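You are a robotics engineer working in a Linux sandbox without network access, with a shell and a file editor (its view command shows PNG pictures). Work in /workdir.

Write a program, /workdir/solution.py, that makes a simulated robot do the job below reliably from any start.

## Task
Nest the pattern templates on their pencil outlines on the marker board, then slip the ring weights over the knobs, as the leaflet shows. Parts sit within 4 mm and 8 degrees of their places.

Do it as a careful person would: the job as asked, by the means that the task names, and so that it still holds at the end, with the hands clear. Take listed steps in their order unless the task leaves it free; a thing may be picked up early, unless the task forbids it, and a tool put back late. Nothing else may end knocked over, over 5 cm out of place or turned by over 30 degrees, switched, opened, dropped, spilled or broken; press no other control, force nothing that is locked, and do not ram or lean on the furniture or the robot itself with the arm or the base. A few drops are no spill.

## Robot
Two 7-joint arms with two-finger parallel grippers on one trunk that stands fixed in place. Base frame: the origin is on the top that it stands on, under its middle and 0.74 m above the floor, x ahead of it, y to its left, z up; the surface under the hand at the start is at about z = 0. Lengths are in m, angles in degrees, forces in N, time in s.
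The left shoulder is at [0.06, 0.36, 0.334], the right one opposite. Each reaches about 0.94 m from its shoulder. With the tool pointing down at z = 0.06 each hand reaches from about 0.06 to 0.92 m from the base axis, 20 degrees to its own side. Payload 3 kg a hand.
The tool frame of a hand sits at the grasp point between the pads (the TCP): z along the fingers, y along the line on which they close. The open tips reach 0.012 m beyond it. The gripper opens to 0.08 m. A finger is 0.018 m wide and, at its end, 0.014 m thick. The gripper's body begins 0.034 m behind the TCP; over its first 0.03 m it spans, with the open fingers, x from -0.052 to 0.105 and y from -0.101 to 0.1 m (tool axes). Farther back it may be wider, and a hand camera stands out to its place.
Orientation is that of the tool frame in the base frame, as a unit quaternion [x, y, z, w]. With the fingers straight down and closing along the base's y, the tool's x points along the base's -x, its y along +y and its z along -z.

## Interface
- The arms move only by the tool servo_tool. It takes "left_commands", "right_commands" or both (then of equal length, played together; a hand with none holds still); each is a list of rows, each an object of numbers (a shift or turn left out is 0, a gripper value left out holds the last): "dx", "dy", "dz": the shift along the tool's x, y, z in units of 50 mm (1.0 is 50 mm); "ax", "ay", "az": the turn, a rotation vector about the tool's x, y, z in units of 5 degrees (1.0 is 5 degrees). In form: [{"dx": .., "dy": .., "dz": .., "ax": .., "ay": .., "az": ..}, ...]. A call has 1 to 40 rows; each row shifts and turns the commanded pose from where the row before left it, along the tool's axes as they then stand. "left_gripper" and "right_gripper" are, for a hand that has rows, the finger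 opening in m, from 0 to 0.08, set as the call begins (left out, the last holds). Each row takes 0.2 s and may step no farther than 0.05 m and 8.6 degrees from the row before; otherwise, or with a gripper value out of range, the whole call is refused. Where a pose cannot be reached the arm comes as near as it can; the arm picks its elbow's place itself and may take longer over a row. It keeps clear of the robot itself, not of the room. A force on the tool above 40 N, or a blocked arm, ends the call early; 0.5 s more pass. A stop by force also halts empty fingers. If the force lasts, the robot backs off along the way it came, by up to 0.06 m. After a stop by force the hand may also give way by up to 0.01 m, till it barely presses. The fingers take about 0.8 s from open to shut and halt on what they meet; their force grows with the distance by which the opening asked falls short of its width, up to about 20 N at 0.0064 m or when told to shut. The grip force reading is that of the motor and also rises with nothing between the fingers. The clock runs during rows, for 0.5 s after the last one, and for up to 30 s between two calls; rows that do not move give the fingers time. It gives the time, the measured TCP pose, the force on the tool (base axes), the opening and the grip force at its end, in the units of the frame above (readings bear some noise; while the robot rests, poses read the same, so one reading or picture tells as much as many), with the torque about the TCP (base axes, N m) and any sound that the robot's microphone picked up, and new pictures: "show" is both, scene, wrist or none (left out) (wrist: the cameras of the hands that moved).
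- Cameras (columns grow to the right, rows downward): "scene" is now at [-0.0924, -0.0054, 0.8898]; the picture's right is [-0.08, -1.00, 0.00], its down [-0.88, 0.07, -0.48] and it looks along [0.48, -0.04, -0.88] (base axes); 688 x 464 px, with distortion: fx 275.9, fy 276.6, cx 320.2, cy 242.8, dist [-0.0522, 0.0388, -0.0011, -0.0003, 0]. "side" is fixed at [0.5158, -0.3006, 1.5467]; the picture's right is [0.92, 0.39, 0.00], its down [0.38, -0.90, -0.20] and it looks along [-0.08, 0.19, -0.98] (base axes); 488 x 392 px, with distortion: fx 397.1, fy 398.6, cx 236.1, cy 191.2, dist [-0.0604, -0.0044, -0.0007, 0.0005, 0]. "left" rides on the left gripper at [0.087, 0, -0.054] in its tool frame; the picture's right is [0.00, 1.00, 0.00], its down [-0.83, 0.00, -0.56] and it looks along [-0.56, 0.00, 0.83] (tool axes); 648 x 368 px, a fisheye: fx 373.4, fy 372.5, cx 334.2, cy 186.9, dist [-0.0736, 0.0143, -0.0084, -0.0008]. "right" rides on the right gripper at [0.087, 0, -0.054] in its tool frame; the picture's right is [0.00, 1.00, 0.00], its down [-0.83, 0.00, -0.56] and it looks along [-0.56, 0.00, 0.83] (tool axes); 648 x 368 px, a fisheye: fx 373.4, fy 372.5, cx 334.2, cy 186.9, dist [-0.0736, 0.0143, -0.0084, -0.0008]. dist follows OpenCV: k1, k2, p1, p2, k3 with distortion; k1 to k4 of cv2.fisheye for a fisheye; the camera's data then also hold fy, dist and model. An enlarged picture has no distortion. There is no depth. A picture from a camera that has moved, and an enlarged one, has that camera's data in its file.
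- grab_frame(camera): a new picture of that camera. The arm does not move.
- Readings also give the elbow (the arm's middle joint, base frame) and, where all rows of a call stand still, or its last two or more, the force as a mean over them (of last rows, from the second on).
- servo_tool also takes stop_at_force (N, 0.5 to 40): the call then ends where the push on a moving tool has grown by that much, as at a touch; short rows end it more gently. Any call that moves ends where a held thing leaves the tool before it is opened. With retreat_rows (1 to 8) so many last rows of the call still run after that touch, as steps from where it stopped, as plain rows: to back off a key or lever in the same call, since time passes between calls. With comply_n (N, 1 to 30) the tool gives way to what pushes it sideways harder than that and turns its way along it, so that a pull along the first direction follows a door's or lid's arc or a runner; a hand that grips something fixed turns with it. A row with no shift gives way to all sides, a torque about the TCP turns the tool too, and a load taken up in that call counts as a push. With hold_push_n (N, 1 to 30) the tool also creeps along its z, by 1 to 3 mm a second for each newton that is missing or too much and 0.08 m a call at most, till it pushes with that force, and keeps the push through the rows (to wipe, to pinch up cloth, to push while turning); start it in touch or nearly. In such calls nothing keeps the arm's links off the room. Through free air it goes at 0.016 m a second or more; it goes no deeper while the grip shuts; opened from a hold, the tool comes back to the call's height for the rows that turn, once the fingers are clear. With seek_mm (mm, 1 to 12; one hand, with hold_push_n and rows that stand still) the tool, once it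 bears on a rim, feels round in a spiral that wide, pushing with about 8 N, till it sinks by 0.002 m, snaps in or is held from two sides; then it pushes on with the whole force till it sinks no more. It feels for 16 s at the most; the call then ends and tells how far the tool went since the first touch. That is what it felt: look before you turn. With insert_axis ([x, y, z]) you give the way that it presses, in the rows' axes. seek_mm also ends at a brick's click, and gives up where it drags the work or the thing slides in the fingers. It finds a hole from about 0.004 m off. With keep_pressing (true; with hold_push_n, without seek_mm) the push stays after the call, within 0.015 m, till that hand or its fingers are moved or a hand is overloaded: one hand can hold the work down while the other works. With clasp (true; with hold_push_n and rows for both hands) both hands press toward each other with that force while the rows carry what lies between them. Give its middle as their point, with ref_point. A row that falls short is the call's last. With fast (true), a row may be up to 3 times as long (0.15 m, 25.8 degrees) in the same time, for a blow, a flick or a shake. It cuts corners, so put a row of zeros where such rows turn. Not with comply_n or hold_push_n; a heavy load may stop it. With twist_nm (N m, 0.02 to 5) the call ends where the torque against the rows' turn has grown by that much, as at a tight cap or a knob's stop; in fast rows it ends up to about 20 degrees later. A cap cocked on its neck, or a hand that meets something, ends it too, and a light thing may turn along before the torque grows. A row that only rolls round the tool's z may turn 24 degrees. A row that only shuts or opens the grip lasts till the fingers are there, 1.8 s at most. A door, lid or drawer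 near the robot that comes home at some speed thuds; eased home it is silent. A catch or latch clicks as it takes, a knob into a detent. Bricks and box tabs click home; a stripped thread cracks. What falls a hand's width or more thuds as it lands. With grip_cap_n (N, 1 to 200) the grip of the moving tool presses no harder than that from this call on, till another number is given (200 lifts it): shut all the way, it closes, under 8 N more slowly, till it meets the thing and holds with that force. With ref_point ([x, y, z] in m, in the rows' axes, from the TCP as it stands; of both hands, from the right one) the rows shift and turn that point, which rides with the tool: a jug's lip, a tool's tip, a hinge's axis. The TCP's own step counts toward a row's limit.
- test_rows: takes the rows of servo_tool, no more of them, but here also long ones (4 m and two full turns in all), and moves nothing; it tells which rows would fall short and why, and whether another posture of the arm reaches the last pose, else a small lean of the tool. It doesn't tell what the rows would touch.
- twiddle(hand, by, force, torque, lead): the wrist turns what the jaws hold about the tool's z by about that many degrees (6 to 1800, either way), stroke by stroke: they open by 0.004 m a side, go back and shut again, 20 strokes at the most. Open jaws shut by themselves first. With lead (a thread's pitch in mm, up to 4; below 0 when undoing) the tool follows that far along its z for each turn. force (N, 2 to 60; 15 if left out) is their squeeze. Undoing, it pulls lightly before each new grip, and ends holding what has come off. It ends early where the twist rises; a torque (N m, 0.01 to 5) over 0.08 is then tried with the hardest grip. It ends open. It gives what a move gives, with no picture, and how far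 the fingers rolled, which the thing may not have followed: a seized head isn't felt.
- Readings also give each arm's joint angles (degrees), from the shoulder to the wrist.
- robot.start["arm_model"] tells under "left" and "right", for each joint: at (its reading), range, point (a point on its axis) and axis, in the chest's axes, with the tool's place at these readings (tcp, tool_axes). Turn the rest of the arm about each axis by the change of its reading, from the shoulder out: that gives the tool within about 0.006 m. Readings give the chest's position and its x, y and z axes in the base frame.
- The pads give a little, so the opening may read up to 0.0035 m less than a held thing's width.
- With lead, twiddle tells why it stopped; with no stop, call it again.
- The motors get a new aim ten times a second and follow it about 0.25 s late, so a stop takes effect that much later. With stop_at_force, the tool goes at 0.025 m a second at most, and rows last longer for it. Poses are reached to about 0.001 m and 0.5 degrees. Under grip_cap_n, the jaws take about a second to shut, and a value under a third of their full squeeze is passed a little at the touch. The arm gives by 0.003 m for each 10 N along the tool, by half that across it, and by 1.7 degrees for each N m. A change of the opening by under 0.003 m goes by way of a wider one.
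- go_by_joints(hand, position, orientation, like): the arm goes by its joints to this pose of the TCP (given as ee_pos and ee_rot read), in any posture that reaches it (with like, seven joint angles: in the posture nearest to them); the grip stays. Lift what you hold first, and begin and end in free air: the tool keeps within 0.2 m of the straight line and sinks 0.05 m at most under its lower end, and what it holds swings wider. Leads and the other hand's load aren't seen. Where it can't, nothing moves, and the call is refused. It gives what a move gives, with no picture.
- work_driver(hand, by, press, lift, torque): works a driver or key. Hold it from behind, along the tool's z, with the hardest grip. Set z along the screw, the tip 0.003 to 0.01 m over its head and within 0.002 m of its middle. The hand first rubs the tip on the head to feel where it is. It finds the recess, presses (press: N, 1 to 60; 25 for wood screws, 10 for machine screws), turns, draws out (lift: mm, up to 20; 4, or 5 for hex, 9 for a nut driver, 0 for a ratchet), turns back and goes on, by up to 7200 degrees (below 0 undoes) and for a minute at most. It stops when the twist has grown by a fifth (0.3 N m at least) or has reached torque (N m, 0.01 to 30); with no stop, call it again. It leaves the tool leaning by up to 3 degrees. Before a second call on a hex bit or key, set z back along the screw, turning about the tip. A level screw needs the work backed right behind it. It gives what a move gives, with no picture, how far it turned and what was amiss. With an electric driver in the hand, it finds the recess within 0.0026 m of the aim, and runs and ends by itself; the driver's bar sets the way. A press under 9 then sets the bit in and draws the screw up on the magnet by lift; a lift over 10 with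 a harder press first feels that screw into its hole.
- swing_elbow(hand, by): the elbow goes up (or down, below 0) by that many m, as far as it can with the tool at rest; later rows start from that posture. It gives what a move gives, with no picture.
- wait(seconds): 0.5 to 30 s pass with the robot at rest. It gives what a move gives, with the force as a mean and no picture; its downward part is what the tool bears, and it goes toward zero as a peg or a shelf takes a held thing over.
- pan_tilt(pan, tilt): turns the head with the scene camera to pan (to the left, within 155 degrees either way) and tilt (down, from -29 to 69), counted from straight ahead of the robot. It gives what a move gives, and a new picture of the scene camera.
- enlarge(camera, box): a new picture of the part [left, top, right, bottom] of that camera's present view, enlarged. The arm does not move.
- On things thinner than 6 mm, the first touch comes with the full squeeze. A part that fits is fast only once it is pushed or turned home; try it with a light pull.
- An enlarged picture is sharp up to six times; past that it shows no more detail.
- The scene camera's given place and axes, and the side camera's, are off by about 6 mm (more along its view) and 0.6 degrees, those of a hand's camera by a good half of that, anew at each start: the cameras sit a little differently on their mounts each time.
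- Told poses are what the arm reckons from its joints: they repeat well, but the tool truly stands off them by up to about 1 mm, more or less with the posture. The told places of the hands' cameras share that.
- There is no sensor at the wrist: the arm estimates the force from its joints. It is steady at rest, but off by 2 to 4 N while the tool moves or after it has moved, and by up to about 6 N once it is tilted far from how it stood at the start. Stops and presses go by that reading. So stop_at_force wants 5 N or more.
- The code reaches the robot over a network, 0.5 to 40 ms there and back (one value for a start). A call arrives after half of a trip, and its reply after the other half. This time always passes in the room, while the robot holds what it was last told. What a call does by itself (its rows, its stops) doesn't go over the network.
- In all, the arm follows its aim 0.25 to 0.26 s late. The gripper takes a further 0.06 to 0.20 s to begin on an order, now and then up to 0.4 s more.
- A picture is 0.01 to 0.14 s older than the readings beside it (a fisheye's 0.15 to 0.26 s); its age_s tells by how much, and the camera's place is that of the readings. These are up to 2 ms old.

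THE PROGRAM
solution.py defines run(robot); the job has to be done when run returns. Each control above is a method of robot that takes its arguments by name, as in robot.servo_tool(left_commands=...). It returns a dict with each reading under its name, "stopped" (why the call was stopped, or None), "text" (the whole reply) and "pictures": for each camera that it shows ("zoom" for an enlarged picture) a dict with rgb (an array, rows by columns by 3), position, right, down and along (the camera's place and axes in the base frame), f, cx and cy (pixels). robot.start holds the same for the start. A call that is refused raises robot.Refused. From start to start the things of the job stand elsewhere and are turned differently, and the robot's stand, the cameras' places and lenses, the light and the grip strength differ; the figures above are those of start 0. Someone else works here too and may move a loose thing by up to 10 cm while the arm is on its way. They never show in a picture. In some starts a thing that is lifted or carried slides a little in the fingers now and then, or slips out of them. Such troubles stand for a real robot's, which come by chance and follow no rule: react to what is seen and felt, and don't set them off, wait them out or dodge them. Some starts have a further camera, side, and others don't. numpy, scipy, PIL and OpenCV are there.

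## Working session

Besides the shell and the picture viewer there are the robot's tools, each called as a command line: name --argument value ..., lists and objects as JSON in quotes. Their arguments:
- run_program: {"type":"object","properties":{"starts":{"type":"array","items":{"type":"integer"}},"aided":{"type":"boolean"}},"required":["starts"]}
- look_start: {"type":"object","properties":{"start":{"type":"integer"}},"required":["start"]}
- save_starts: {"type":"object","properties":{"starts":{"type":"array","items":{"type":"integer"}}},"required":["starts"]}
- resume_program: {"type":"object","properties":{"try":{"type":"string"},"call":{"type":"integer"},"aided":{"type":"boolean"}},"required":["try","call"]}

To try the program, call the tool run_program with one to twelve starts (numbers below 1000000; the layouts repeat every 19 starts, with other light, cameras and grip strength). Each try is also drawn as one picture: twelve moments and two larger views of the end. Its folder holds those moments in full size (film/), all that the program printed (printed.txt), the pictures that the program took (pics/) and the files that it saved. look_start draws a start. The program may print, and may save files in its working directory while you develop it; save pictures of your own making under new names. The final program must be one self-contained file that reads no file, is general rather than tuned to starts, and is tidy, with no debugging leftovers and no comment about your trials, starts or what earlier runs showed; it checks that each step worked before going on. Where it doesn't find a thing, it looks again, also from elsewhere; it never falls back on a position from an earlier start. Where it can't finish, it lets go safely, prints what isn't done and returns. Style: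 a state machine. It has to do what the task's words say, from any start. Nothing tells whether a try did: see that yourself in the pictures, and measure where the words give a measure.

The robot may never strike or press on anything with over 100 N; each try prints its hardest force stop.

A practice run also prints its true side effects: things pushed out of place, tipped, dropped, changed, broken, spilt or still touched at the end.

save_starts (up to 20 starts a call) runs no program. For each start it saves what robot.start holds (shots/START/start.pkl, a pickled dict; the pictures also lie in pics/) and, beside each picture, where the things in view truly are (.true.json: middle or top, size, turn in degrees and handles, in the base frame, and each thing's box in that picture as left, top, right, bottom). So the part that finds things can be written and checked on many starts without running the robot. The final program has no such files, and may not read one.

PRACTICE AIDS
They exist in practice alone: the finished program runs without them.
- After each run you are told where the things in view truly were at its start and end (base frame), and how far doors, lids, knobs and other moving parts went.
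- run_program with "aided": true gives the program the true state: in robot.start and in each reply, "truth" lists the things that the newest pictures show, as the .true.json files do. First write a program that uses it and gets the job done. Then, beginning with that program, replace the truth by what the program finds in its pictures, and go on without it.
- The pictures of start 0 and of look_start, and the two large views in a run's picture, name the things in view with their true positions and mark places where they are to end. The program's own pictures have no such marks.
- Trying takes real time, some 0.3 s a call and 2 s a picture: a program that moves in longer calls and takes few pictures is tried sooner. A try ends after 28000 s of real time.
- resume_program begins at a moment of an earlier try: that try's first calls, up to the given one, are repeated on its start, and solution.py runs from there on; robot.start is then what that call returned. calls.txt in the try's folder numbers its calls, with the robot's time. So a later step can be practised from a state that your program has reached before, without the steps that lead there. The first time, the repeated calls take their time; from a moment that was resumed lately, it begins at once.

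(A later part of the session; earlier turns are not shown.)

```bash
cd /workdir && ls && cat src/a_model.py
```

```text
dev.py
grid.py
mont.py
pics
runs
shots
solution.py
src
start0
t1.py
t2.py
t3.py
t4.py
t5.py
t6.py
t7.py
truth.py
"""Nest the pattern templates on the marker board, then slip the ring weights over the knobs.

The hand cameras are calibrated on the board's pencil outlines. Each part is then found, measured
where it lies, in the fingers and in its place, and moved along paths that are checked against a
model of the room. Lengths are in metres and angles in radians; poses are 4 x 4 matrices.
"""
from dataclasses import dataclass
from enum import Enum, auto
from itertools import product

import cv2
import numpy as np
from scipy.ndimage import gaussian_filter1d
from scipy.spatial.transform import Rotation

MM, DEG = 0.001, np.pi / 180


class Trouble(Exception):
    """A step did not work."""


# ---------------------------------------------------------------------------------------- geometry

def rot(axis, angle):
    """Rotation matrices about the x (0), y (1) or z (2) axis."""
    angle = np.asarray(angle, float)
    matrix = np.zeros(angle.shape + (3, 3))
    i, j = (axis + 1) % 3, (axis + 2) % 3
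    matrix[..., axis, axis] = 1
    matrix[..., i, i] = matrix[..., j, j] = np.cos(angle)
    matrix[..., j, i] = np.sin(angle)
    matrix[..., i, j] = -np.sin(angle)
    return matrix


def make_pose(rotation, position=(0, 0, 0)):
    pose = np.zeros(np.shape(rotation)[:-2] + (4, 4))
    pose[..., :3, :3], pose[..., :3, 3], pose[..., 3, 3] = rotation, position, 1
    return pose


def flat_pose(x, y, z=0.0, yaw=0.0):
    return make_pose(rot(2, yaw), (x, y, z))


def hand_down(yaw, lean):
    """The tool pointing down with its camera toward yaw and its top leaning away from the camera."""
    return make_pose(rot(2, yaw) @ rot(1, -np.asarray(lean)) @ np.diag([1.0, -1, -1]))


def nudge(change):
    """The pose given by a shift and a rotation vector."""
    return make_pose(cv2.Rodrigues(np.array(change[3:6], float))[0], change[:3])


def raised(pose, height):
    return flat_pose(0, 0, height) @ pose


def apply(pose, points):
    return points @ np.swapaxes(pose[..., :3, :3], -1, -2) + pose[..., None, :3, 3]


def at_height(points, z):
    return np.concatenate([points, np.full(np.shape(points)[:-1] + (1,), z)], -1)


def yaw_of(pose):
    return np.arctan2(pose[1, 0] - pose[0, 1], pose[0, 0] + pose[1, 1])


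def tilt_of(pose):
    return np.arccos(np.clip(pose[2, 2], -1, 1))


def difference(a, b):
    """The distance and the angle between two poses."""
    angle = np.arccos(np.clip((np.sum(a[:3, :3] * b[:3, :3]) - 1) / 2, -1, 1))
    return np.linalg.norm(a[:3, 3] - b[:3, 3]), angle


def unit(vectors):
    return vectors / np.maximum(np.linalg.norm(vectors, axis=-1, keepdims=True), 1e-12)


def ramp(value, zero, one):
    return np.clip((value - zero) / (one - zero), 0, 1)


def rectangle(half_x, half_y):
    return np.array([(half_x, half_y), (-half_x, half_y), (-half_x, -half_y), (half_x, -half_y)])


def circle(radius, count=24):
    angles = np.arange(count) * 2 * np.pi / count
    return radius * np.c_[np.cos(angles), np.sin(angles)]


def border_points(outline, spacing):
    """Points along a counter-clockwise outline, and the outward normals there."""
    points, normals = [], []
    for a, b in zip(outline, np.roll(outline, -1, 0)):
        count = max(1, round(np.linalg.norm(b - a) / spacing))
        points.append(a + (b - a) * (np.arange(count)[:, None] + 0.5) / count)
        normals.append(np.tile(unit(b - a)[::-1] * (1, -1), (count, 1)))
    return np.vstack(points), np.vstack(normals)


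def distance_outside(outline, points):
    """The distance of each point from an outline, negative inside it."""
    contour = (outline / MM).astype(np.float32)
    return -MM * np.array([cv2.pointPolygonTest(contour, (p[0] / MM, p[1] / MM), True) for p in points])


# --------------------------------------------------------------------------- the parts and the job

@dataclass(frozen=True, eq=False)
class Kind:
    """A kind of part. Its frame is on its underside, on the axis of the knob or bore."""
    name: str
    colour: str
    outline: np.ndarray
    grip_width: float = 14 * MM
    thickness: float = 4 * MM
    height: float = 30 * MM
    symmetry: int = 1

    @property
    def radius(self):
        return np.linalg.norm(self.outline, axis=1).max()


def millimetres(*points):
    return np.array(points, float) * MM


FLAP = Kind("pocket flap", "tan", millimetres(
    (67.5, 29.5), (-67.5, 29.5), (-67.5, -1.3), (-38, -29.5), (38, -29.5), (67.5, -1.3)))
PLACKET = Kind("placket", "tan", millimetres((-85, 20), (-85, -20), (68, -20), (85, 0), (68, 20)))
VENT = Kind("vent gusset", "orange", millimetres((9, 26), (-18, 0), (9, -26)), grip_width=10 * MM)
DIAMOND = Kind("diamond gusset", "orange", circle(27 * MM, 4), symmetry=4)
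CUFF = Kind("cuff", "blue", millimetres((90, 30), (-90, 30), (-90, -18), (-78, -30), (78, -30), (90, -18)))
TAB = Kind("sleeve tab", "blue", millimetres((57, 20), (-59, 20), (-42, 0), (-59, -20), (57, -20)))
ZIP = Kind("zip guard", "blue", millimetres(*(circle(1)[:13] * (45, 38) - (0, 8)), (-45, -30), (45, -30)))
RING = Kind("ring weight", "black", circle(21 * MM, 48), 42 * MM, 14 * MM, 14 * MM)
KINDS = (FLAP, PLACKET, VENT, DIAMOND, CUFF, TAB, ZIP, RING)

BOARD_OUTSIDE, BOARD_INSIDE = rectangle(0.150, 0.126), rectangle(0.138, 0.114)
PAPER_Z, FRAME_Z = 6 * MM, 13 * MM
TRAY_OUTSIDE, TRAY_FLOOR_Z, TRAY_RIM_Z, TRAY_RIM_WIDTH = rectangle(0.135, 0.160), 6 * MM, 12 * MM, 8 * MM
LEAFLET_FOOT, LEAFLET_HEIGHT, LEAFLET_SLOPE = rectangle(0.1, 0.21) + (0.1, 0), 0.265, 60 * DEG

# The leaflet's steps: kind, x and y of the knob in mm and turn in degrees, the board's ruler at -y.
LEAFLET_STEPS = (
    ((FLAP, -68.5, -82.5, 180), (FLAP, 68.5, -82.5, 180)),
    ((VENT, -127, -52, 180), (VENT, 127, -52, 0), (DIAMOND, 0, -52, 0)),
    ((FLAP, -68.5, -21.5, 0), (FLAP, 68.5, -21.5, 0)),
    ((ZIP, 91, 40, 0), (CUFF, -46, 40, 0)),
    ((TAB, 79, 92, 0), (PLACKET, -51, 92, 0)),
    ((RING, -68.5, -82.5, 0), (RING, 68.5, -82.5, 0), (RING, -68.5, -21.5, 0), (RING, 68.5, -21.5, 0),
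     (RING, -46, 40, 0)),
)


@dataclass(eq=False)
class Part:
    kind: Kind
    pose: np.ndarray

    def plate(self, z=None):
        return apply(self.pose, at_height(self.kind.outline, self.kind.thickness if z is None else z))

    def handle(self):
        """Points round the top and the foot of what the fingers hold: the knob, or the whole ring."""
        rim = circle(self.kind.grip_width / 2, 16)
        foot = 0 if self.kind is RING else self.kind.thickness
        return apply(self.pose, np.vstack([at_height(rim, self.kind.height), at_height(rim, foot)]))


@dataclass(eq=False)
class Slot:
    """A place on the board, in the board's frame, and the part that lies in it."""
    kind: Kind
    pose: np.ndarray
    step: int
    part: Part = None


def leaflet_slots():
    return [Slot(kind, flat_pose(x * MM, y * MM, PAPER_Z + FLAP.thickness * (kind is RING), turn * DEG), step)
            for step, entries in enumerate(LEAFLET_STEPS, 2) for kind, x, y, turn in entries]
```

```bash
cd /workdir && cat src/b_vision.py
```

```text
# ------------------------------------------------------------------------------------------ vision

CAMERA_ON_TOOL = make_pose(rot(1, -34.2 * DEG) @ rot(2, 90 * DEG), (0.087, 0, -0.054))
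MAT_WARMTH, MAT_GREENNESS = -0.07, 0.22


def finger_boxes(width):
    """The fingers and the front of the gripper's body, as ranges of x, y and z in the tool frame."""
    boxes = [((-0.024, 0.024), (-0.103, 0.103), (-0.06, -0.035))]
    for sign in (1, -1):
        for inner, outer, z in ((0, 0.0145, (-0.009, 0.011)), (0.009, 0.021, (-0.018, -0.009)),
                                (0.011, 0.027, (-0.036, -0.018))):
            boxes.append(((-0.0095, 0.0095), (sign * (width / 2 + inner), sign * (width / 2 + outer)), z))
    return boxes


class Camera:
    """A hand camera: its lens, and how it truly sits and tints compared with what is told."""

    def __init__(self, picture):
        self.lens = picture
        self.mount = np.eye(4)
        self.stretch = np.ones(2)
        self.calibrated = False
        self.tint = None

    def box_around(self, points):
        """The box of the fisheye picture that holds these points of the camera's frame."""
        lens = self.lens
        angle = np.minimum(np.arctan2(np.hypot(points[:, 0], points[:, 1]), points[:, 2]), 65 * DEG)
        bent = angle * (1 + sum(k * angle ** (2 * i + 2) for i, k in enumerate(lens["dist"])))
        pixels = unit(points[:, :2]) * bent[:, None] * lens["f"] + (lens["cx"], lens["cy"])
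        size = np.array(lens["rgb"].shape[1::-1])
        low = np.clip(pixels.min(0), 0, size - 40)
        return [int(v) for v in (*low, *np.clip(pixels.max(0), low + 40, size))]

    def wide_box(self):
        lens = self.lens
        half = np.array([0.78, 0.34]) * lens["f"]
        return [int(v) for sign in (-1, 1) for v in (lens["cx"], lens["cy"]) + sign * half]


class View:
    """An enlarged picture of a hand camera, as layers of warmth, greenness and brightness."""

    def __init__(self, picture, camera, finger_width):
        self.camera = camera
        axes = Rotation.from_matrix(np.c_[picture["right"], picture["down"], picture["along"]])
        self.told = make_pose(axes.as_matrix(), picture["position"])
        self.tool = self.told @ np.linalg.inv(CAMERA_ON_TOOL)
        self.focal, self.centre = picture["f"], np.array([picture["cx"], picture["cy"]])
        red, green, blue = cv2.split(np.log(cv2.GaussianBlur(picture["rgb"].astype(np.float32), (0, 0), 0.7) + 3))
        self.layers = cv2.merge([red - blue, green - (red + blue) / 2, (red + green + blue) / 3])
        if camera.tint is None:
            mat = self.layers[(self.layers[..., 1] > 0.13) & (np.abs(self.layers[..., 0]) < 0.3)]
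            if len(mat) < 0.03 * red.size:
                raise Trouble("the table is not in view")
            camera.tint = np.median(mat, 0)[:2] - (MAT_WARMTH, MAT_GREENNESS)
        self.layers[..., :2] -= camera.tint
        self.clear = np.ones(red.shape, np.uint8)
        margin = (1.5 * MM if camera.calibrated else 8 * MM) * np.array([-1, 1])
        for box in finger_boxes(finger_width):
            self.blank(self.clear, apply(self.tool, np.array(list(product(*(np.sort(box) + margin))))))

    @property
    def pose(self):
        return self.told @ self.camera.mount

    def local(self, points):
        pose = self.pose
        return (points - pose[:3, 3]) @ pose[:3, :3] * (*self.camera.stretch, 1)

    def project(self, points):
        local = self.local(points)
        return local[..., :2] / np.maximum(local[..., 2:], 5 * MM) * self.focal + self.centre

    def blank(self, mask, points):
        """Clear the part of a mask that a convex body covers."""
        if (self.local(points)[:, 2] > 5 * MM).all():
            cv2.fillConvexPoly(mask, cv2.convexHull(np.round(self.project(points)).astype(np.int32)), 0)

    def sample(self, points, ignore=()):
        """The layers at a grid of points, and which points are in view and not on an ignored body."""
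        mask = self.clear.copy()
        for body in ignore:
            self.blank(mask, body)
        pixels = self.project(points).astype(np.float32)
        return (cv2.remap(self.layers, pixels, None, cv2.INTER_LINEAR, borderMode=cv2.BORDER_REPLICATE),
                cv2.remap(mask, pixels, None, cv2.INTER_NEAREST) > 0)

    def pixel_size(self, point):
        return max(self.local(point)[2], 0.05) / self.focal


def likeness(colour, layers):
    """How much each sample looks like a colour, from 0 to 1."""
    warmth, greenness = layers[..., 0], layers[..., 1]
    if colour == "blue":
        return ramp(warmth, -0.22, -0.42)
    if colour == "tan":
        return ramp(warmth, 0.25, 0.4) * ramp(warmth, 1.0, 0.85)
    if colour == "orange":
        return ramp(warmth, 0.68, 0.92)
    if colour == "wood":
        return ramp(warmth, 0.15, 0.35)
    if colour == "green":
        return ramp(greenness, 0.09, 0.15) * ramp(np.abs(warmth), 0.35, 0.22)
    return ramp(greenness, 0.16, 0.1) * ramp(np.abs(warmth), 0.38, 0.26)


class TopView:
    """A level square of the room as the views show it from above; columns run along x, rows along y."""

    def __init__(self, views, middle, half, cell, z=0.0, ignore=()):
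        steps = np.arange(-round(half / cell), round(half / cell) + 1) * cell
        self.cell = cell
        self.points = at_height(np.stack(np.meshgrid(middle[0] + steps, middle[1] + steps), -1), z)
        self.samples = [view.sample(self.points, ignore) for view in views]
        self.seen = np.any([seen for _, seen in self.samples], 0)

    def colour(self, colour):
        maps = []
        for layers, seen in self.samples:
            like, brightness = likeness(colour, layers), np.ascontiguousarray(layers[..., 2])
            if colour == "black":
                around = cv2.morphologyEx(brightness, cv2.MORPH_CLOSE, np.ones((round(0.07 / self.cell),) * 2))
                like = like * ramp(around - brightness, 0.3, 0.45)
            elif colour == "white":
                mat = np.median(brightness[seen & (likeness("green", layers) > 0.9)])
                like = like * ramp(brightness - mat, 0.25, 0.5)
            maps.append(like * seen)
        return np.max(maps, 0).astype(np.float32)

    def inside(self, outline):
        corners = np.round((outline[:, :2] - self.points[0, 0, :2]) / self.cell * 16).astype(np.int32)
        return cv2.fillPoly(np.zeros(self.seen.shape, np.uint8), [corners], 1, shift=4) > 0

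    def disc(self, diameter):
        return cv2.getStructuringElement(cv2.MORPH_ELLIPSE, (round(diameter / self.cell) | 1,) * 2)

    def blobs(self, mask, least_width):
        """The points of each patch of a mask that is at least so wide."""
        mask = cv2.morphologyEx(mask.astype(np.uint8), cv2.MORPH_OPEN, self.disc(least_width))
        count, labels = cv2.connectedComponents(mask)
        return [self.points[labels == label][:, :2] for label in range(1, count)]

    def match(self, outline, yaws, bands, allowed=True):
        """The best score and pose for an outline; bands are (map, from, to) by distance outside it."""
        reach = round((np.linalg.norm(outline, axis=1).max() + max(b[2] for b in bands)) / self.cell) + 2
        best = (-np.inf, None)
        for yaw in yaws:
            corners = np.round((outline @ rot(2, yaw)[:2, :2].T / self.cell + reach) * 16).astype(np.int32)
            shape = cv2.fillPoly(np.zeros((2 * reach + 1,) * 2, np.uint8), [corners], 1, shift=4)
            outside = self.cell * (cv2.distanceTransform(1 - shape, cv2.DIST_L2, 3)
                                   - cv2.distanceTransform(shape, cv2.DIST_L2, 3) + shape)
            score = 0
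            for layer, low, high in bands:
                band = ((outside >= low) & (outside <= high)).astype(np.float32)
                score = score + cv2.filter2D(layer, -1, band / band.sum(), borderType=cv2.BORDER_CONSTANT)
            score = np.where(allowed, score, -np.inf)
            peak = np.unravel_index(np.argmax(score), score.shape)
            if score[peak] > best[0]:
                best = (float(score[peak]), flat_pose(*self.points[peak][:2], 0, yaw))
        return best


def solve(residuals, spreads, scale):
    """Robust least squares for a change whose terms are expected to stay within their spreads."""
    change, spreads = np.zeros(len(spreads)), np.maximum(spreads, 1e-7)
    for _ in range(4):
        error = residuals(change)
        slopes = np.stack([residuals(change + step) - error for step in np.eye(len(change)) * 1e-6], 1) / 1e-6
        weights = 1 / (1 + (error / scale) ** 2) ** 2 / max(scale, 0.8 * MM) ** 2
        change -= np.linalg.solve(slopes.T * weights @ slopes + np.diag(spreads ** -2.0),
                                  slopes.T @ (weights * error) + change / spreads ** 2)
    return change


@dataclass
class Sighting:
    """Points of a model, each seen in a plane through the camera, and how many were looked for."""
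    points: np.ndarray
    planes: np.ndarray
    sought: int

    def __add__(self, other):
        return Sighting(np.vstack([self.points, other.points]), np.vstack([self.planes, other.planes]),
                        self.sought + other.sought)

    def errors(self, view, pose):
        return np.sum(view.local(apply(pose, self.points)) * self.planes, 1)

    def support(self, view, pose):
        """The share of the points in view that were seen where this pose puts them."""
        tolerance = max(0.5 * MM, view.pixel_size(pose[:3, 3]))
        return np.sum(np.abs(self.errors(view, pose)) < tolerance) / max(self.sought, 16)


class Scan:
    """Profiles of a view across the edges of a model."""

    def __init__(self, view, pose, points, normals, reach, ignore):
        self.view, self.points, self.reach = view, points, reach
        self.step = np.clip(view.pixel_size(pose[:3, 3]) / 2, 0.12 * MM, 0.5 * MM)
        count = round((reach + 3 * MM) / self.step)
        self.offsets = np.arange(-count, count + 1) * self.step
        self.world, self.across = apply(pose, points), normals @ pose[:3, :2].T
        self.along = np.cross(pose[:3, 2], self.across)
        lines = self.world[:, None] + self.offsets[:, None] * self.across[:, None]
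        strips = np.vstack([lines + shift * self.along[:, None] for shift in (-0.6 * MM, 0, 0.6 * MM)])
        layers, seen = view.sample(strips, ignore)
        self.layers, self.seen = np.mean(np.split(layers, 3), 0), np.all(np.split(seen, 3), 0)

    def sighting(self, response, least, wanted):
        """Take each profile's strongest peak of the response, the nearer the better."""
        rows = np.arange(len(response))
        wanted = wanted & self.seen[:, np.abs(self.offsets) < MM].all(1)
        peaks = (response >= np.roll(response, 1, 1)) & (response >= np.roll(response, -1, 1)) & self.seen
        merit = response * peaks * np.maximum(1 - (self.offsets / self.reach) ** 2, 0) * (response > least)
        best = np.clip(np.argmax(merit, 1), 1, len(self.offsets) - 2)
        before, top, after = (response[rows, best + i] for i in (-1, 0, 1))
        offset = self.offsets[best] + self.step * (after - before) / np.maximum(4 * top - 2 * (before + after), 1e-6)
        found = self.world + offset[:, None] * self.across
        planes = unit(np.cross(self.view.local(found), self.view.local(found + self.along * MM)))
        good = wanted & (merit[rows, best] > 0)
        return Sighting(self.points[good], planes[good], int(wanted.sum()))


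def behind(view, points, plates):
    """Which points the camera cannot see for one of these level plates."""
    eye, hidden = view.pose[:3, 3], np.zeros(len(points), bool)
    for plate in plates:
        share = (plate[:, 2].mean() - points[:, 2]) / (eye[2] - points[:, 2])
        crossing = (points + share[:, None] * (eye - points))[:, :2]
        near = (share > 0) & (np.abs(crossing - plate[:, :2].mean(0)) < np.ptp(plate[:, :2], axis=0)).all(1)
        hidden[near] |= distance_outside(plate[:, :2], crossing[near]) < 0.6 * MM
    return hidden


def sight_prism(view, pose, outline, heights, colour, reach, plates=(), ignore=()):
    """Find the silhouette of an upright prism: the foot of the walls in view, the top of the others."""
    points, normals = border_points(outline, np.clip(np.ptp(outline) / 30, 2 * MM, 6 * MM))
    eye = np.linalg.solve(pose, view.pose)[:3, 3]
    wall = np.sum((eye[:2] - points) * normals, 1) > 0
    scan = Scan(view, pose, np.c_[points, np.where(wall, *heights)], normals, reach, ignore)
    blur = 2.0
    slope = gaussian_filter1d(scan.layers, blur, axis=1, order=1) * 3.5 * blur
    brighter = np.where((wall | (colour == "black"))[:, None], np.maximum(slope[..., 2], 0), slope[..., 2])
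    contrast = np.sqrt(slope[..., 0] ** 2 + 2 * slope[..., 1] ** 2 + 0.5 * brighter ** 2)
    inner = np.roll(gaussian_filter1d(scan.layers, blur, axis=1), 6, 1)
    like = likeness(colour, inner)
    if colour == "black":
        like = like * ramp(inner[..., 2] - np.percentile(inner[:, scan.offsets < 0, 2], 50), 0.45, 0.25)
    return scan.sighting(contrast * like, 0.1, ~behind(view, scan.world, plates))


class Pencil:
    """The pencil outlines: points on them, and how far the next line runs beside each."""

    def __init__(self):
        outlines = [Part(slot.kind, slot.pose).plate(0)[:, :2] for slot in leaflet_slots() if slot.kind is not RING]
        rows = []
        for outline in outlines:
            points, normals = border_points(outline, 5 * MM)
            gap = np.min([distance_outside(other, points) for other in outlines if other is not outline], 0)
            plain = ((gap < 2.6 * MM) | (gap > 5 * MM)) & (distance_outside(BOARD_INSIDE, points) < -8 * MM)
            rows.append(np.c_[points, normals, gap][plain])
        rows = np.vstack(rows)
        self.points, self.normals, self.gaps = at_height(rows[:, :2], PAPER_Z), rows[:, 2:4], rows[:, 4]

    def sight(self, view, pose, reach, plates, ignore):
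        scan = Scan(view, pose, self.points, self.normals, reach, ignore)
        blur = 2.0
        dark = np.maximum(gaussian_filter1d(scan.layers[..., 2], blur, axis=1, order=2), 0) * 3 * blur ** 2
        dark *= likeness("white", scan.layers)
        beside = np.array([np.interp(scan.offsets + gap * (gap < 3 * MM), scan.offsets, row)
                           for row, gap in zip(dark, self.gaps)])
        return scan.sighting(np.sqrt(dark * beside), 0.04, ~behind(view, scan.world, plates))


def track(view, pose, sight, spreads, reaches):
    """Refine a pose by its edges, sought within shrinking reaches; gives the pose and its support."""
    start = pose
    for reach in reaches:
        sighting = sight(pose, reach)
        if len(sighting.points) < 6:
            return start, 0.0
        errors = sighting.errors(view, pose)
        keep = np.abs(errors) < reach
        kept = Sighting(sighting.points[keep], sighting.planes[keep], sighting.sought)
        pose = pose @ nudge(solve(lambda c: kept.errors(view, pose @ nudge(c)), np.array(spreads), reach / 2.5))
    return pose, sighting.support(view, pose)


LEVEL = (0.02, 0.02, 0, 0, 0, 20 * DEG)
FREE = (0.02, 0.02, 3 * MM, 3 * DEG, 3 * DEG, 20 * DEG)
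COARSE, FINE = millimetres(8, 5, 3, 2, 1.2), millimetres(3, 2, 1.2)


def track_part(view, part, spreads, reaches, others=()):
    """Refine the pose of a part among others; gives the pose and its support."""
    kind, plates = part.kind, [other.plate() for other in others if other.kind is not RING]
    handles = [other.handle() for other in others]

    def sight(pose, reach):
        own = [] if kind is RING else [Part(kind, pose).handle()]
        return sight_prism(view, pose, kind.outline, (0, kind.thickness), kind.colour, reach, plates, handles + own)

    return track(view, part.pose, sight, np.array(spreads) * (1, 1, 1, 1, 1, kind is not RING), reaches)


class Board:
    """The marker board, measured by its frame and its pencil outlines."""

    def __init__(self):
        self.pencil = Pencil()

    def sight(self, view, pose, reach, parts=()):
        plates = [part.plate(z) for part in parts for z in (0.5 * MM, None)]
        handles = [part.handle() for part in parts]
        sighting = (sight_prism(view, pose, BOARD_OUTSIDE, (0, FRAME_Z), "wood", reach, plates, handles)
                    + sight_prism(view, pose, BOARD_INSIDE[::-1], (PAPER_Z, FRAME_Z), "wood", reach, plates, handles))
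        return sighting + self.pencil.sight(view, pose, reach, plates, handles) if reach < 4 * MM else sighting

    def track(self, view, pose, spreads, reaches, parts=()):
        return track(view, pose, lambda p, reach: self.sight(view, p, reach, parts), spreads, reaches)

    def pencil_support(self, view, pose):
        return self.pencil.sight(view, pose, 1.5 * MM, (), ()).support(view, pose)

    def calibrate(self, views, poses):
        """Fit a camera's mount so that all its views show one level board; gives its pose and the error."""
        camera = views[0].camera
        sightings = [self.pencil.sight(view, pose, 1.2 * MM, (), ()) for view, pose in zip(views, poses)]
        board, mount, stretch = flat_pose(*poses[0][:2, 3], 0, yaw_of(poses[0])), camera.mount, camera.stretch

        def errors(change):
            camera.mount, camera.stretch = mount @ nudge(change), stretch * (1 + change[12:])
            return np.concatenate([s.errors(v, board @ nudge(change[6:12])) for v, s in zip(views, sightings)])

        for scale in millimetres(50, 1, 0.4):
            change = solve(errors, np.r_[[0.01] * 3, [DEG] * 3, LEVEL, 0.003, 0.003], scale)
            error = np.median(np.abs(errors(change)))
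            board, mount, stretch = board @ nudge(change[6:12]), camera.mount, camera.stretch
        return board, error


def find_table(top):
    """The pose of the table's middle, its x toward the far wall, and the table's half size."""
    patches = [blob for blob in top.blobs(top.colour("green") > 0.6, 0.016) if len(blob) * top.cell ** 2 > 0.004]
    if not patches:
        raise Trouble("the table is not in view")
    middle, size, angle = cv2.minAreaRect(np.vstack(patches).astype(np.float32))
    quarters = round(angle / 90)
    return flat_pose(*middle, 0, (angle - 90 * quarters) * DEG), np.roll(size, quarters) / 2


def find_board(top, on_table):
    """The rough pose of the board, which may still be half a turn out."""
    bands = [(top.colour("white") * on_table, -0.1, -0.016), (top.colour("wood") * on_table, -0.01, 0)]
    score, pose = top.match(BOARD_OUTSIDE, np.arange(0, 180, 2) * DEG, bands)
    if score < 1.2:
        raise Trouble("the marker board is not in view")
    return pose


def find_leaflet(top, table, free):
    """The pose of the middle of the leaflet's front edge."""
    green = top.colour("green")
    bands = [((top.colour("white") - green) * free, -0.05, 0), (green, 0.002, 0.01)]
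    score, pose = top.match(LEAFLET_FOOT * (0.6, 1), yaw_of(table) + np.arange(-30, 31, 1.5) * DEG, bands)
    if score < 0.5:
        raise Trouble("the leaflet is not in view")
    return pose


def find_trays(views, top, free):
    """The outlines of the trays."""
    trays, rim, floor = [], top.colour("wood"), 1 - top.colour("green")
    for _ in range(2):
        bands = [(floor * free, -0.2, 0), (rim * free, -0.01, 0.002), (-floor * free, 0.008, 0.016)]
        score, pose = top.match(TRAY_OUTSIDE, np.arange(0, 180, 2) * DEG, bands)
        if score < 0.9:
            break
        view = min(views, key=lambda v: np.linalg.norm(v.pose[:2, 3] - pose[:2, 3]))
        outline = TRAY_OUTSIDE
        for reach in millimetres(14, 5):
            seen = sight_prism(view, pose, outline, (0, TRAY_RIM_Z), "wood", reach)
            change = solve(lambda c: seen.errors(view, pose @ nudge(c) @ np.diag([1 + c[6], 1 + c[7], 1, 1])),
                           np.r_[LEVEL, 0.02, 0.02], reach / 2)
            pose, outline = pose @ nudge(change), outline * (1 + change[6:])
        trays.append(apply(pose, at_height(outline, 0))[:, :2])
        free = free & ~top.inside(trays[-1])
    return trays


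def recognise(view, kinds, middle, radius, others=()):
    """The part of one of these kinds that best matches what lies near a point, with its score."""
    cell = 1.5 * MM if max(kind.radius for kind in kinds) > 0.04 else MM
    best = (0.0, None)
    for kind in kinds:
        top = TopView([view], middle, radius + kind.radius + 0.03, cell, 3 * MM + kind.thickness)
        taken = np.zeros_like(top.seen)
        for other in others:
            if other.kind.colour == kind.colour:
                taken |= top.inside(other.plate())
        like = top.colour(kind.colour)
        inside = np.where(top.seen, like * np.where(taken, 0.4, 1), 0.4).astype(np.float32)
        around = np.where(top.seen & ~taken, -like, -0.2).astype(np.float32)
        yaws = [0.0] if kind is RING else np.arange(0, 360 / kind.symmetry, 6) * DEG
        near = np.linalg.norm(top.points[..., :2] - middle[:2], axis=-1) < radius
        bands = [(inside / 2, -0.1, 0), (inside / 2, -5 * MM, 0), (around, 2 * MM, 7 * MM)]
        score, pose = top.match(kind.outline, yaws, bands, near)
        if score > best[0]:
            best = (score, Part(kind, raised(pose, 3 * MM)))
    return best
```

```bash
cd /workdir && cat src/kin0.py src/exp_common.py dev.py truth.py grid.py; ls src runs
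```

```text
import numpy as np, cv2, pickle, time
from scipy.spatial.transform import Rotation

UPPER, FORE, KNEE, WRIST_OFFSET, HAND_LENGTH = 0.316, 0.384, 0.0825, 0.088, 0.207

def rot(axis, a):
    a = np.asarray(a, float)
    m = np.zeros(a.shape + (3, 3))
    i, j = (axis + 1) % 3, (axis + 2) % 3
    m[..., axis, axis] = 1
    m[..., i, i] = m[..., j, j] = np.cos(a)
    m[..., j, i] = np.sin(a)
    m[..., i, j] = -np.sin(a)
    return m

class Kin:
    def __init__(self, start, side):
        m = start['arm_model'][side]
        self.shoulder = np.array(start['chest position']) + m['point'][0]
        s = np.sign(m['axis'][0][2])
        self.sign = np.array([s, 1, s, 1, s, 1, s])
        self.lo, self.hi = np.radians(m['range']).T
    def frames(self, q):
        q = np.atleast_2d(q) * self.sign
        R = np.broadcast_to(np.eye(3), (len(q), 3, 3)); p = np.tile(self.shoulder, (len(q), 1))
        steps = {3: (KNEE, 0, UPPER), 4: (-KNEE, 0, FORE), 6: (-WRIST_OFFSET, 0, HAND_LENGTH)}
        out = []
        for i in range(7):
            if i in steps: p = p + R @ np.array(steps[i])
            R = R @ rot(1 if i % 2 else 2, q[:, i])
            out.append((R, p))
        return out
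    def fk(self, q):
        R, p = self.frames(q)[-1]
        return R[0], p[0]
    def ik(self, R, p, q7, branch=1, flip=1):
        q7 = np.asarray(q7, float)
        R6 = R @ rot(2, -q7 * self.sign[6])
        w = p - R6 @ np.array([-WRIST_OFFSET, 0, HAND_LENGTH]) - self.shoulder
        a, b = np.hypot(UPPER, KNEE), np.hypot(FORE, KNEE)
        with np.errstate(invalid='ignore'):
            q4 = np.arccos(((w ** 2).sum(-1) - a * a - b * b) / (2 * a * b)) + np.arctan2(KNEE, UPPER) + np.arctan2(KNEE, FORE)
            ux = KNEE * np.cos(q4) - UPPER * np.sin(q4) - KNEE
            uz = KNEE * np.sin(q4) + UPPER * np.cos(q4) + FORE
            v = np.einsum('...ji,...j->...i', R6, w)
            q5 = np.arcsin(-v[..., 1] / ux)
        q5 = np.where(np.asarray(branch) > 0, q5, np.where(q5 > 0, np.pi, -np.pi) - q5)
        q6 = np.arctan2(ux * np.cos(q5), uz) - np.arctan2(v[..., 0], v[..., 2])
        q6 = (q6 + np.pi / 2) % (2 * np.pi) - np.pi / 2
        R3 = R6 @ rot(1, -q6) @ rot(2, -q5) @ rot(1, -q4)
        q2 = flip * np.arccos(np.clip(R3[..., 2, 2], -1, 1))
        q1 = np.arctan2(flip * R3[..., 1, 2], flip * R3[..., 0, 2])
        q3 = np.arctan2(flip * R3[..., 2, 1], -flip * R3[..., 2, 0])
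        return np.stack(np.broadcast_arrays(q1, q2, q3, q4, q5, q6, q7 * self.sign[6]), -1) * self.sign

def down(yaw, lean=0.0):
    """tool x toward yaw; lean>0: the top leans away from the camera side"""
    return rot(2, yaw) @ rot(1, -np.asarray(lean)) @ np.diag([1., -1, -1])
np.set_printoptions(precision=4,suppress=True,linewidth=150)
def proj(pic,P):
    d=np.asarray(P,float)-pic['position']
    x,y,z=d@pic['right'],d@pic['down'],d@pic['along']
    x,y=x/z,y/z
    if pic.get('model')=='fisheye':
        r=np.hypot(x,y)+1e-12; t=np.arctan(r); k=pic['dist']
        s=t*(1+k[0]*t**2+k[1]*t**4+k[2]*t**6+k[3]*t**8)/r; x,y=x*s,y*s
    elif pic.get('model')=='radial':
        k1,k2,p1,p2,k3=pic['dist']; r2=x*x+y*y; s=1+k1*r2+k2*r2**2+k3*r2**3
        x,y=x*s+2*p1*x*y+p2*(r2+2*x*x),y*s+p1*(r2+2*y*y)+2*p2*x*y
    return np.stack([x*pic['f']+pic['cx'],y*pic.get('fy',pic['f'])+pic['cy']],-1)
def zoomat(robot,cam,P,half):
    u=proj(robot.start['pictures'][cam],P)
    return robot.enlarge(camera=cam,box=[max(0,int(u[0]-half*1.5)),max(0,int(u[1]-half)),int(u[0]+half*1.5),int(u[1]+half)])['pictures']['zoom']
def goq(robot,k,side,q):
    R,p=k.fk(q)
    t=time.time()
    try:
        r=robot.go_by_joints(hand=side,position=p.tolist(),orientation=Rotation.from_matrix(R).as_quat().tolist(),like=np.degrees(q).tolist())
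    except robot.Refused as e:
        print('REFUSED',p,np.degrees(q).round(),e); return None
    print('go',r['t'],r['stopped'],p,np.degrees(q).round(),'dq',(np.array(r[side+'_joint angles'])-np.degrees(q)).round(1),'dp',r[side+'_ee_pos']-p,r[side+'_force'],round(time.time()-t,1),[l for l in r['text'].split('\n') if not l.startswith(('left','right','chest','t:','head'))])
    return r
def allik(k,R,p,step=2.):
    q7=np.radians(np.arange(-208,119,step))
    Q=np.vstack([k.ik(R,np.array(p,float),q7,b,f) for b in (1,-1) for f in (1,-1)])
    return Q[((Q>k.lo+.01)&(Q<k.hi-.01)).all(1)]
def near(k,R,p,q):
    Q=allik(k,R,p)
    return Q[np.argmin(((Q-np.radians(q))**2).sum(1))] if len(Q) else None
def extra(r): return [l for l in r['text'].split('\n') if not l.startswith(('left_','right_','chest','t:','head','left joints','right joints'))]
def servo(robot,r,side,dp,n=4,**kw):
    R=Rotation.from_quat(r[side+'_ee_rot']).as_matrix(); d=R.T@np.array(dp)/n/0.05
    rows=[dict(dx=d[0],dy=d[1],dz=d[2])]*n
    t=robot.test_rows(**{side+'_commands':rows}); print('  test',t)
    r=robot.servo_tool(**{side+'_commands':rows},**kw)
    print('servo',r['t'],r[side+'_ee_pos'],r[side+'_joint angles'],r[side+'_force'],r['stopped'],extra(r))
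    return r
CAM=np.array([.087,0,-.054])
def camto(robot,k,side,c,yaw,lean):
    R=down(np.radians(yaw),np.radians(lean)); p=np.array(c)-R@CAM
    Q=allik(k,R,p); q=Q[np.argmin(np.abs(Q[:,2])+.3*np.abs(Q[:,4]))]
    R,p=k.fk(q)
    return robot.go_by_joints(hand=side,position=p.tolist(),orientation=Rotation.from_matrix(R).as_quat().tolist(),like=np.degrees(q).tolist())
import json,glob,cv2,numpy as np,pickle
def load(f):
    p={k:(np.array(v) if isinstance(v,list) else v) for k,v in json.load(open(f[:-4]+'.json')).items()}
    p['rgb']=cv2.imread(f)[:,:,::-1].copy(); return p
STARTS=[s for s in range(19) if s!=2]
def sdir(s): return (glob.glob(f'runs/009_start{s}')+glob.glob(f'runs/010_start{s}'))[0]
import json,glob
def truth(s):
    T={}
    for f in glob.glob(f'shots/{s}/pics/*.true.json'):
        for t in json.load(open(f))['things']:
            T[(t['name'],tuple(t['centre']))]=t
    return [T[k] for k in sorted(T)]
if __name__=='__main__':
  for s in range(19):
    if s==2: continue
    print('---',s)
    print('; '.join(f"{t['name'].split()[0]} {t['centre'][0]:.2f},{t['centre'][1]:.2f},{t['foot_top_z'][0]*1000:.0f} {t['yaw']:.0f}" for t in truth(s)))
import cv2,sys,numpy as np
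out,cols,w=sys.argv[1],int(sys.argv[2]),int(sys.argv[3])
im=[cv2.imread(x) for x in sys.argv[4:]]
im=[cv2.resize(i,(w,round(i.shape[0]*w/i.shape[1])),interpolation=cv2.INTER_AREA) for i in im]
for i,n in zip(im,sys.argv[4:]): cv2.putText(i,n.replace('runs/','').replace('pics/','')[:-4],(3,12),0,0.4,(0,0,255),1)
h=max(i.shape[0] for i in im)
im=[np.pad(i,((0,h-i.shape[0]),(0,0),(0,0))) for i in im]
while len(im)%cols: im.append(im[0]*0)
cv2.imwrite(out,np.vstack([np.hstack(im[i:i+cols]) for i in range(0,len(im),cols)]))
runs:
002_start0
003_start0
004_start14
005_start14
006_start14
007_start14
008_start0
009_start0
009_start1
009_start10
009_start11
009_start12
009_start3
009_start4
009_start5
009_start6
009_start7
009_start8
009_start9
010_start13
010_start14
010_start15
010_start16
010_start17
010_start18

src:
a_model.py
b_vision.py
exp_common.py
kin0.py
```

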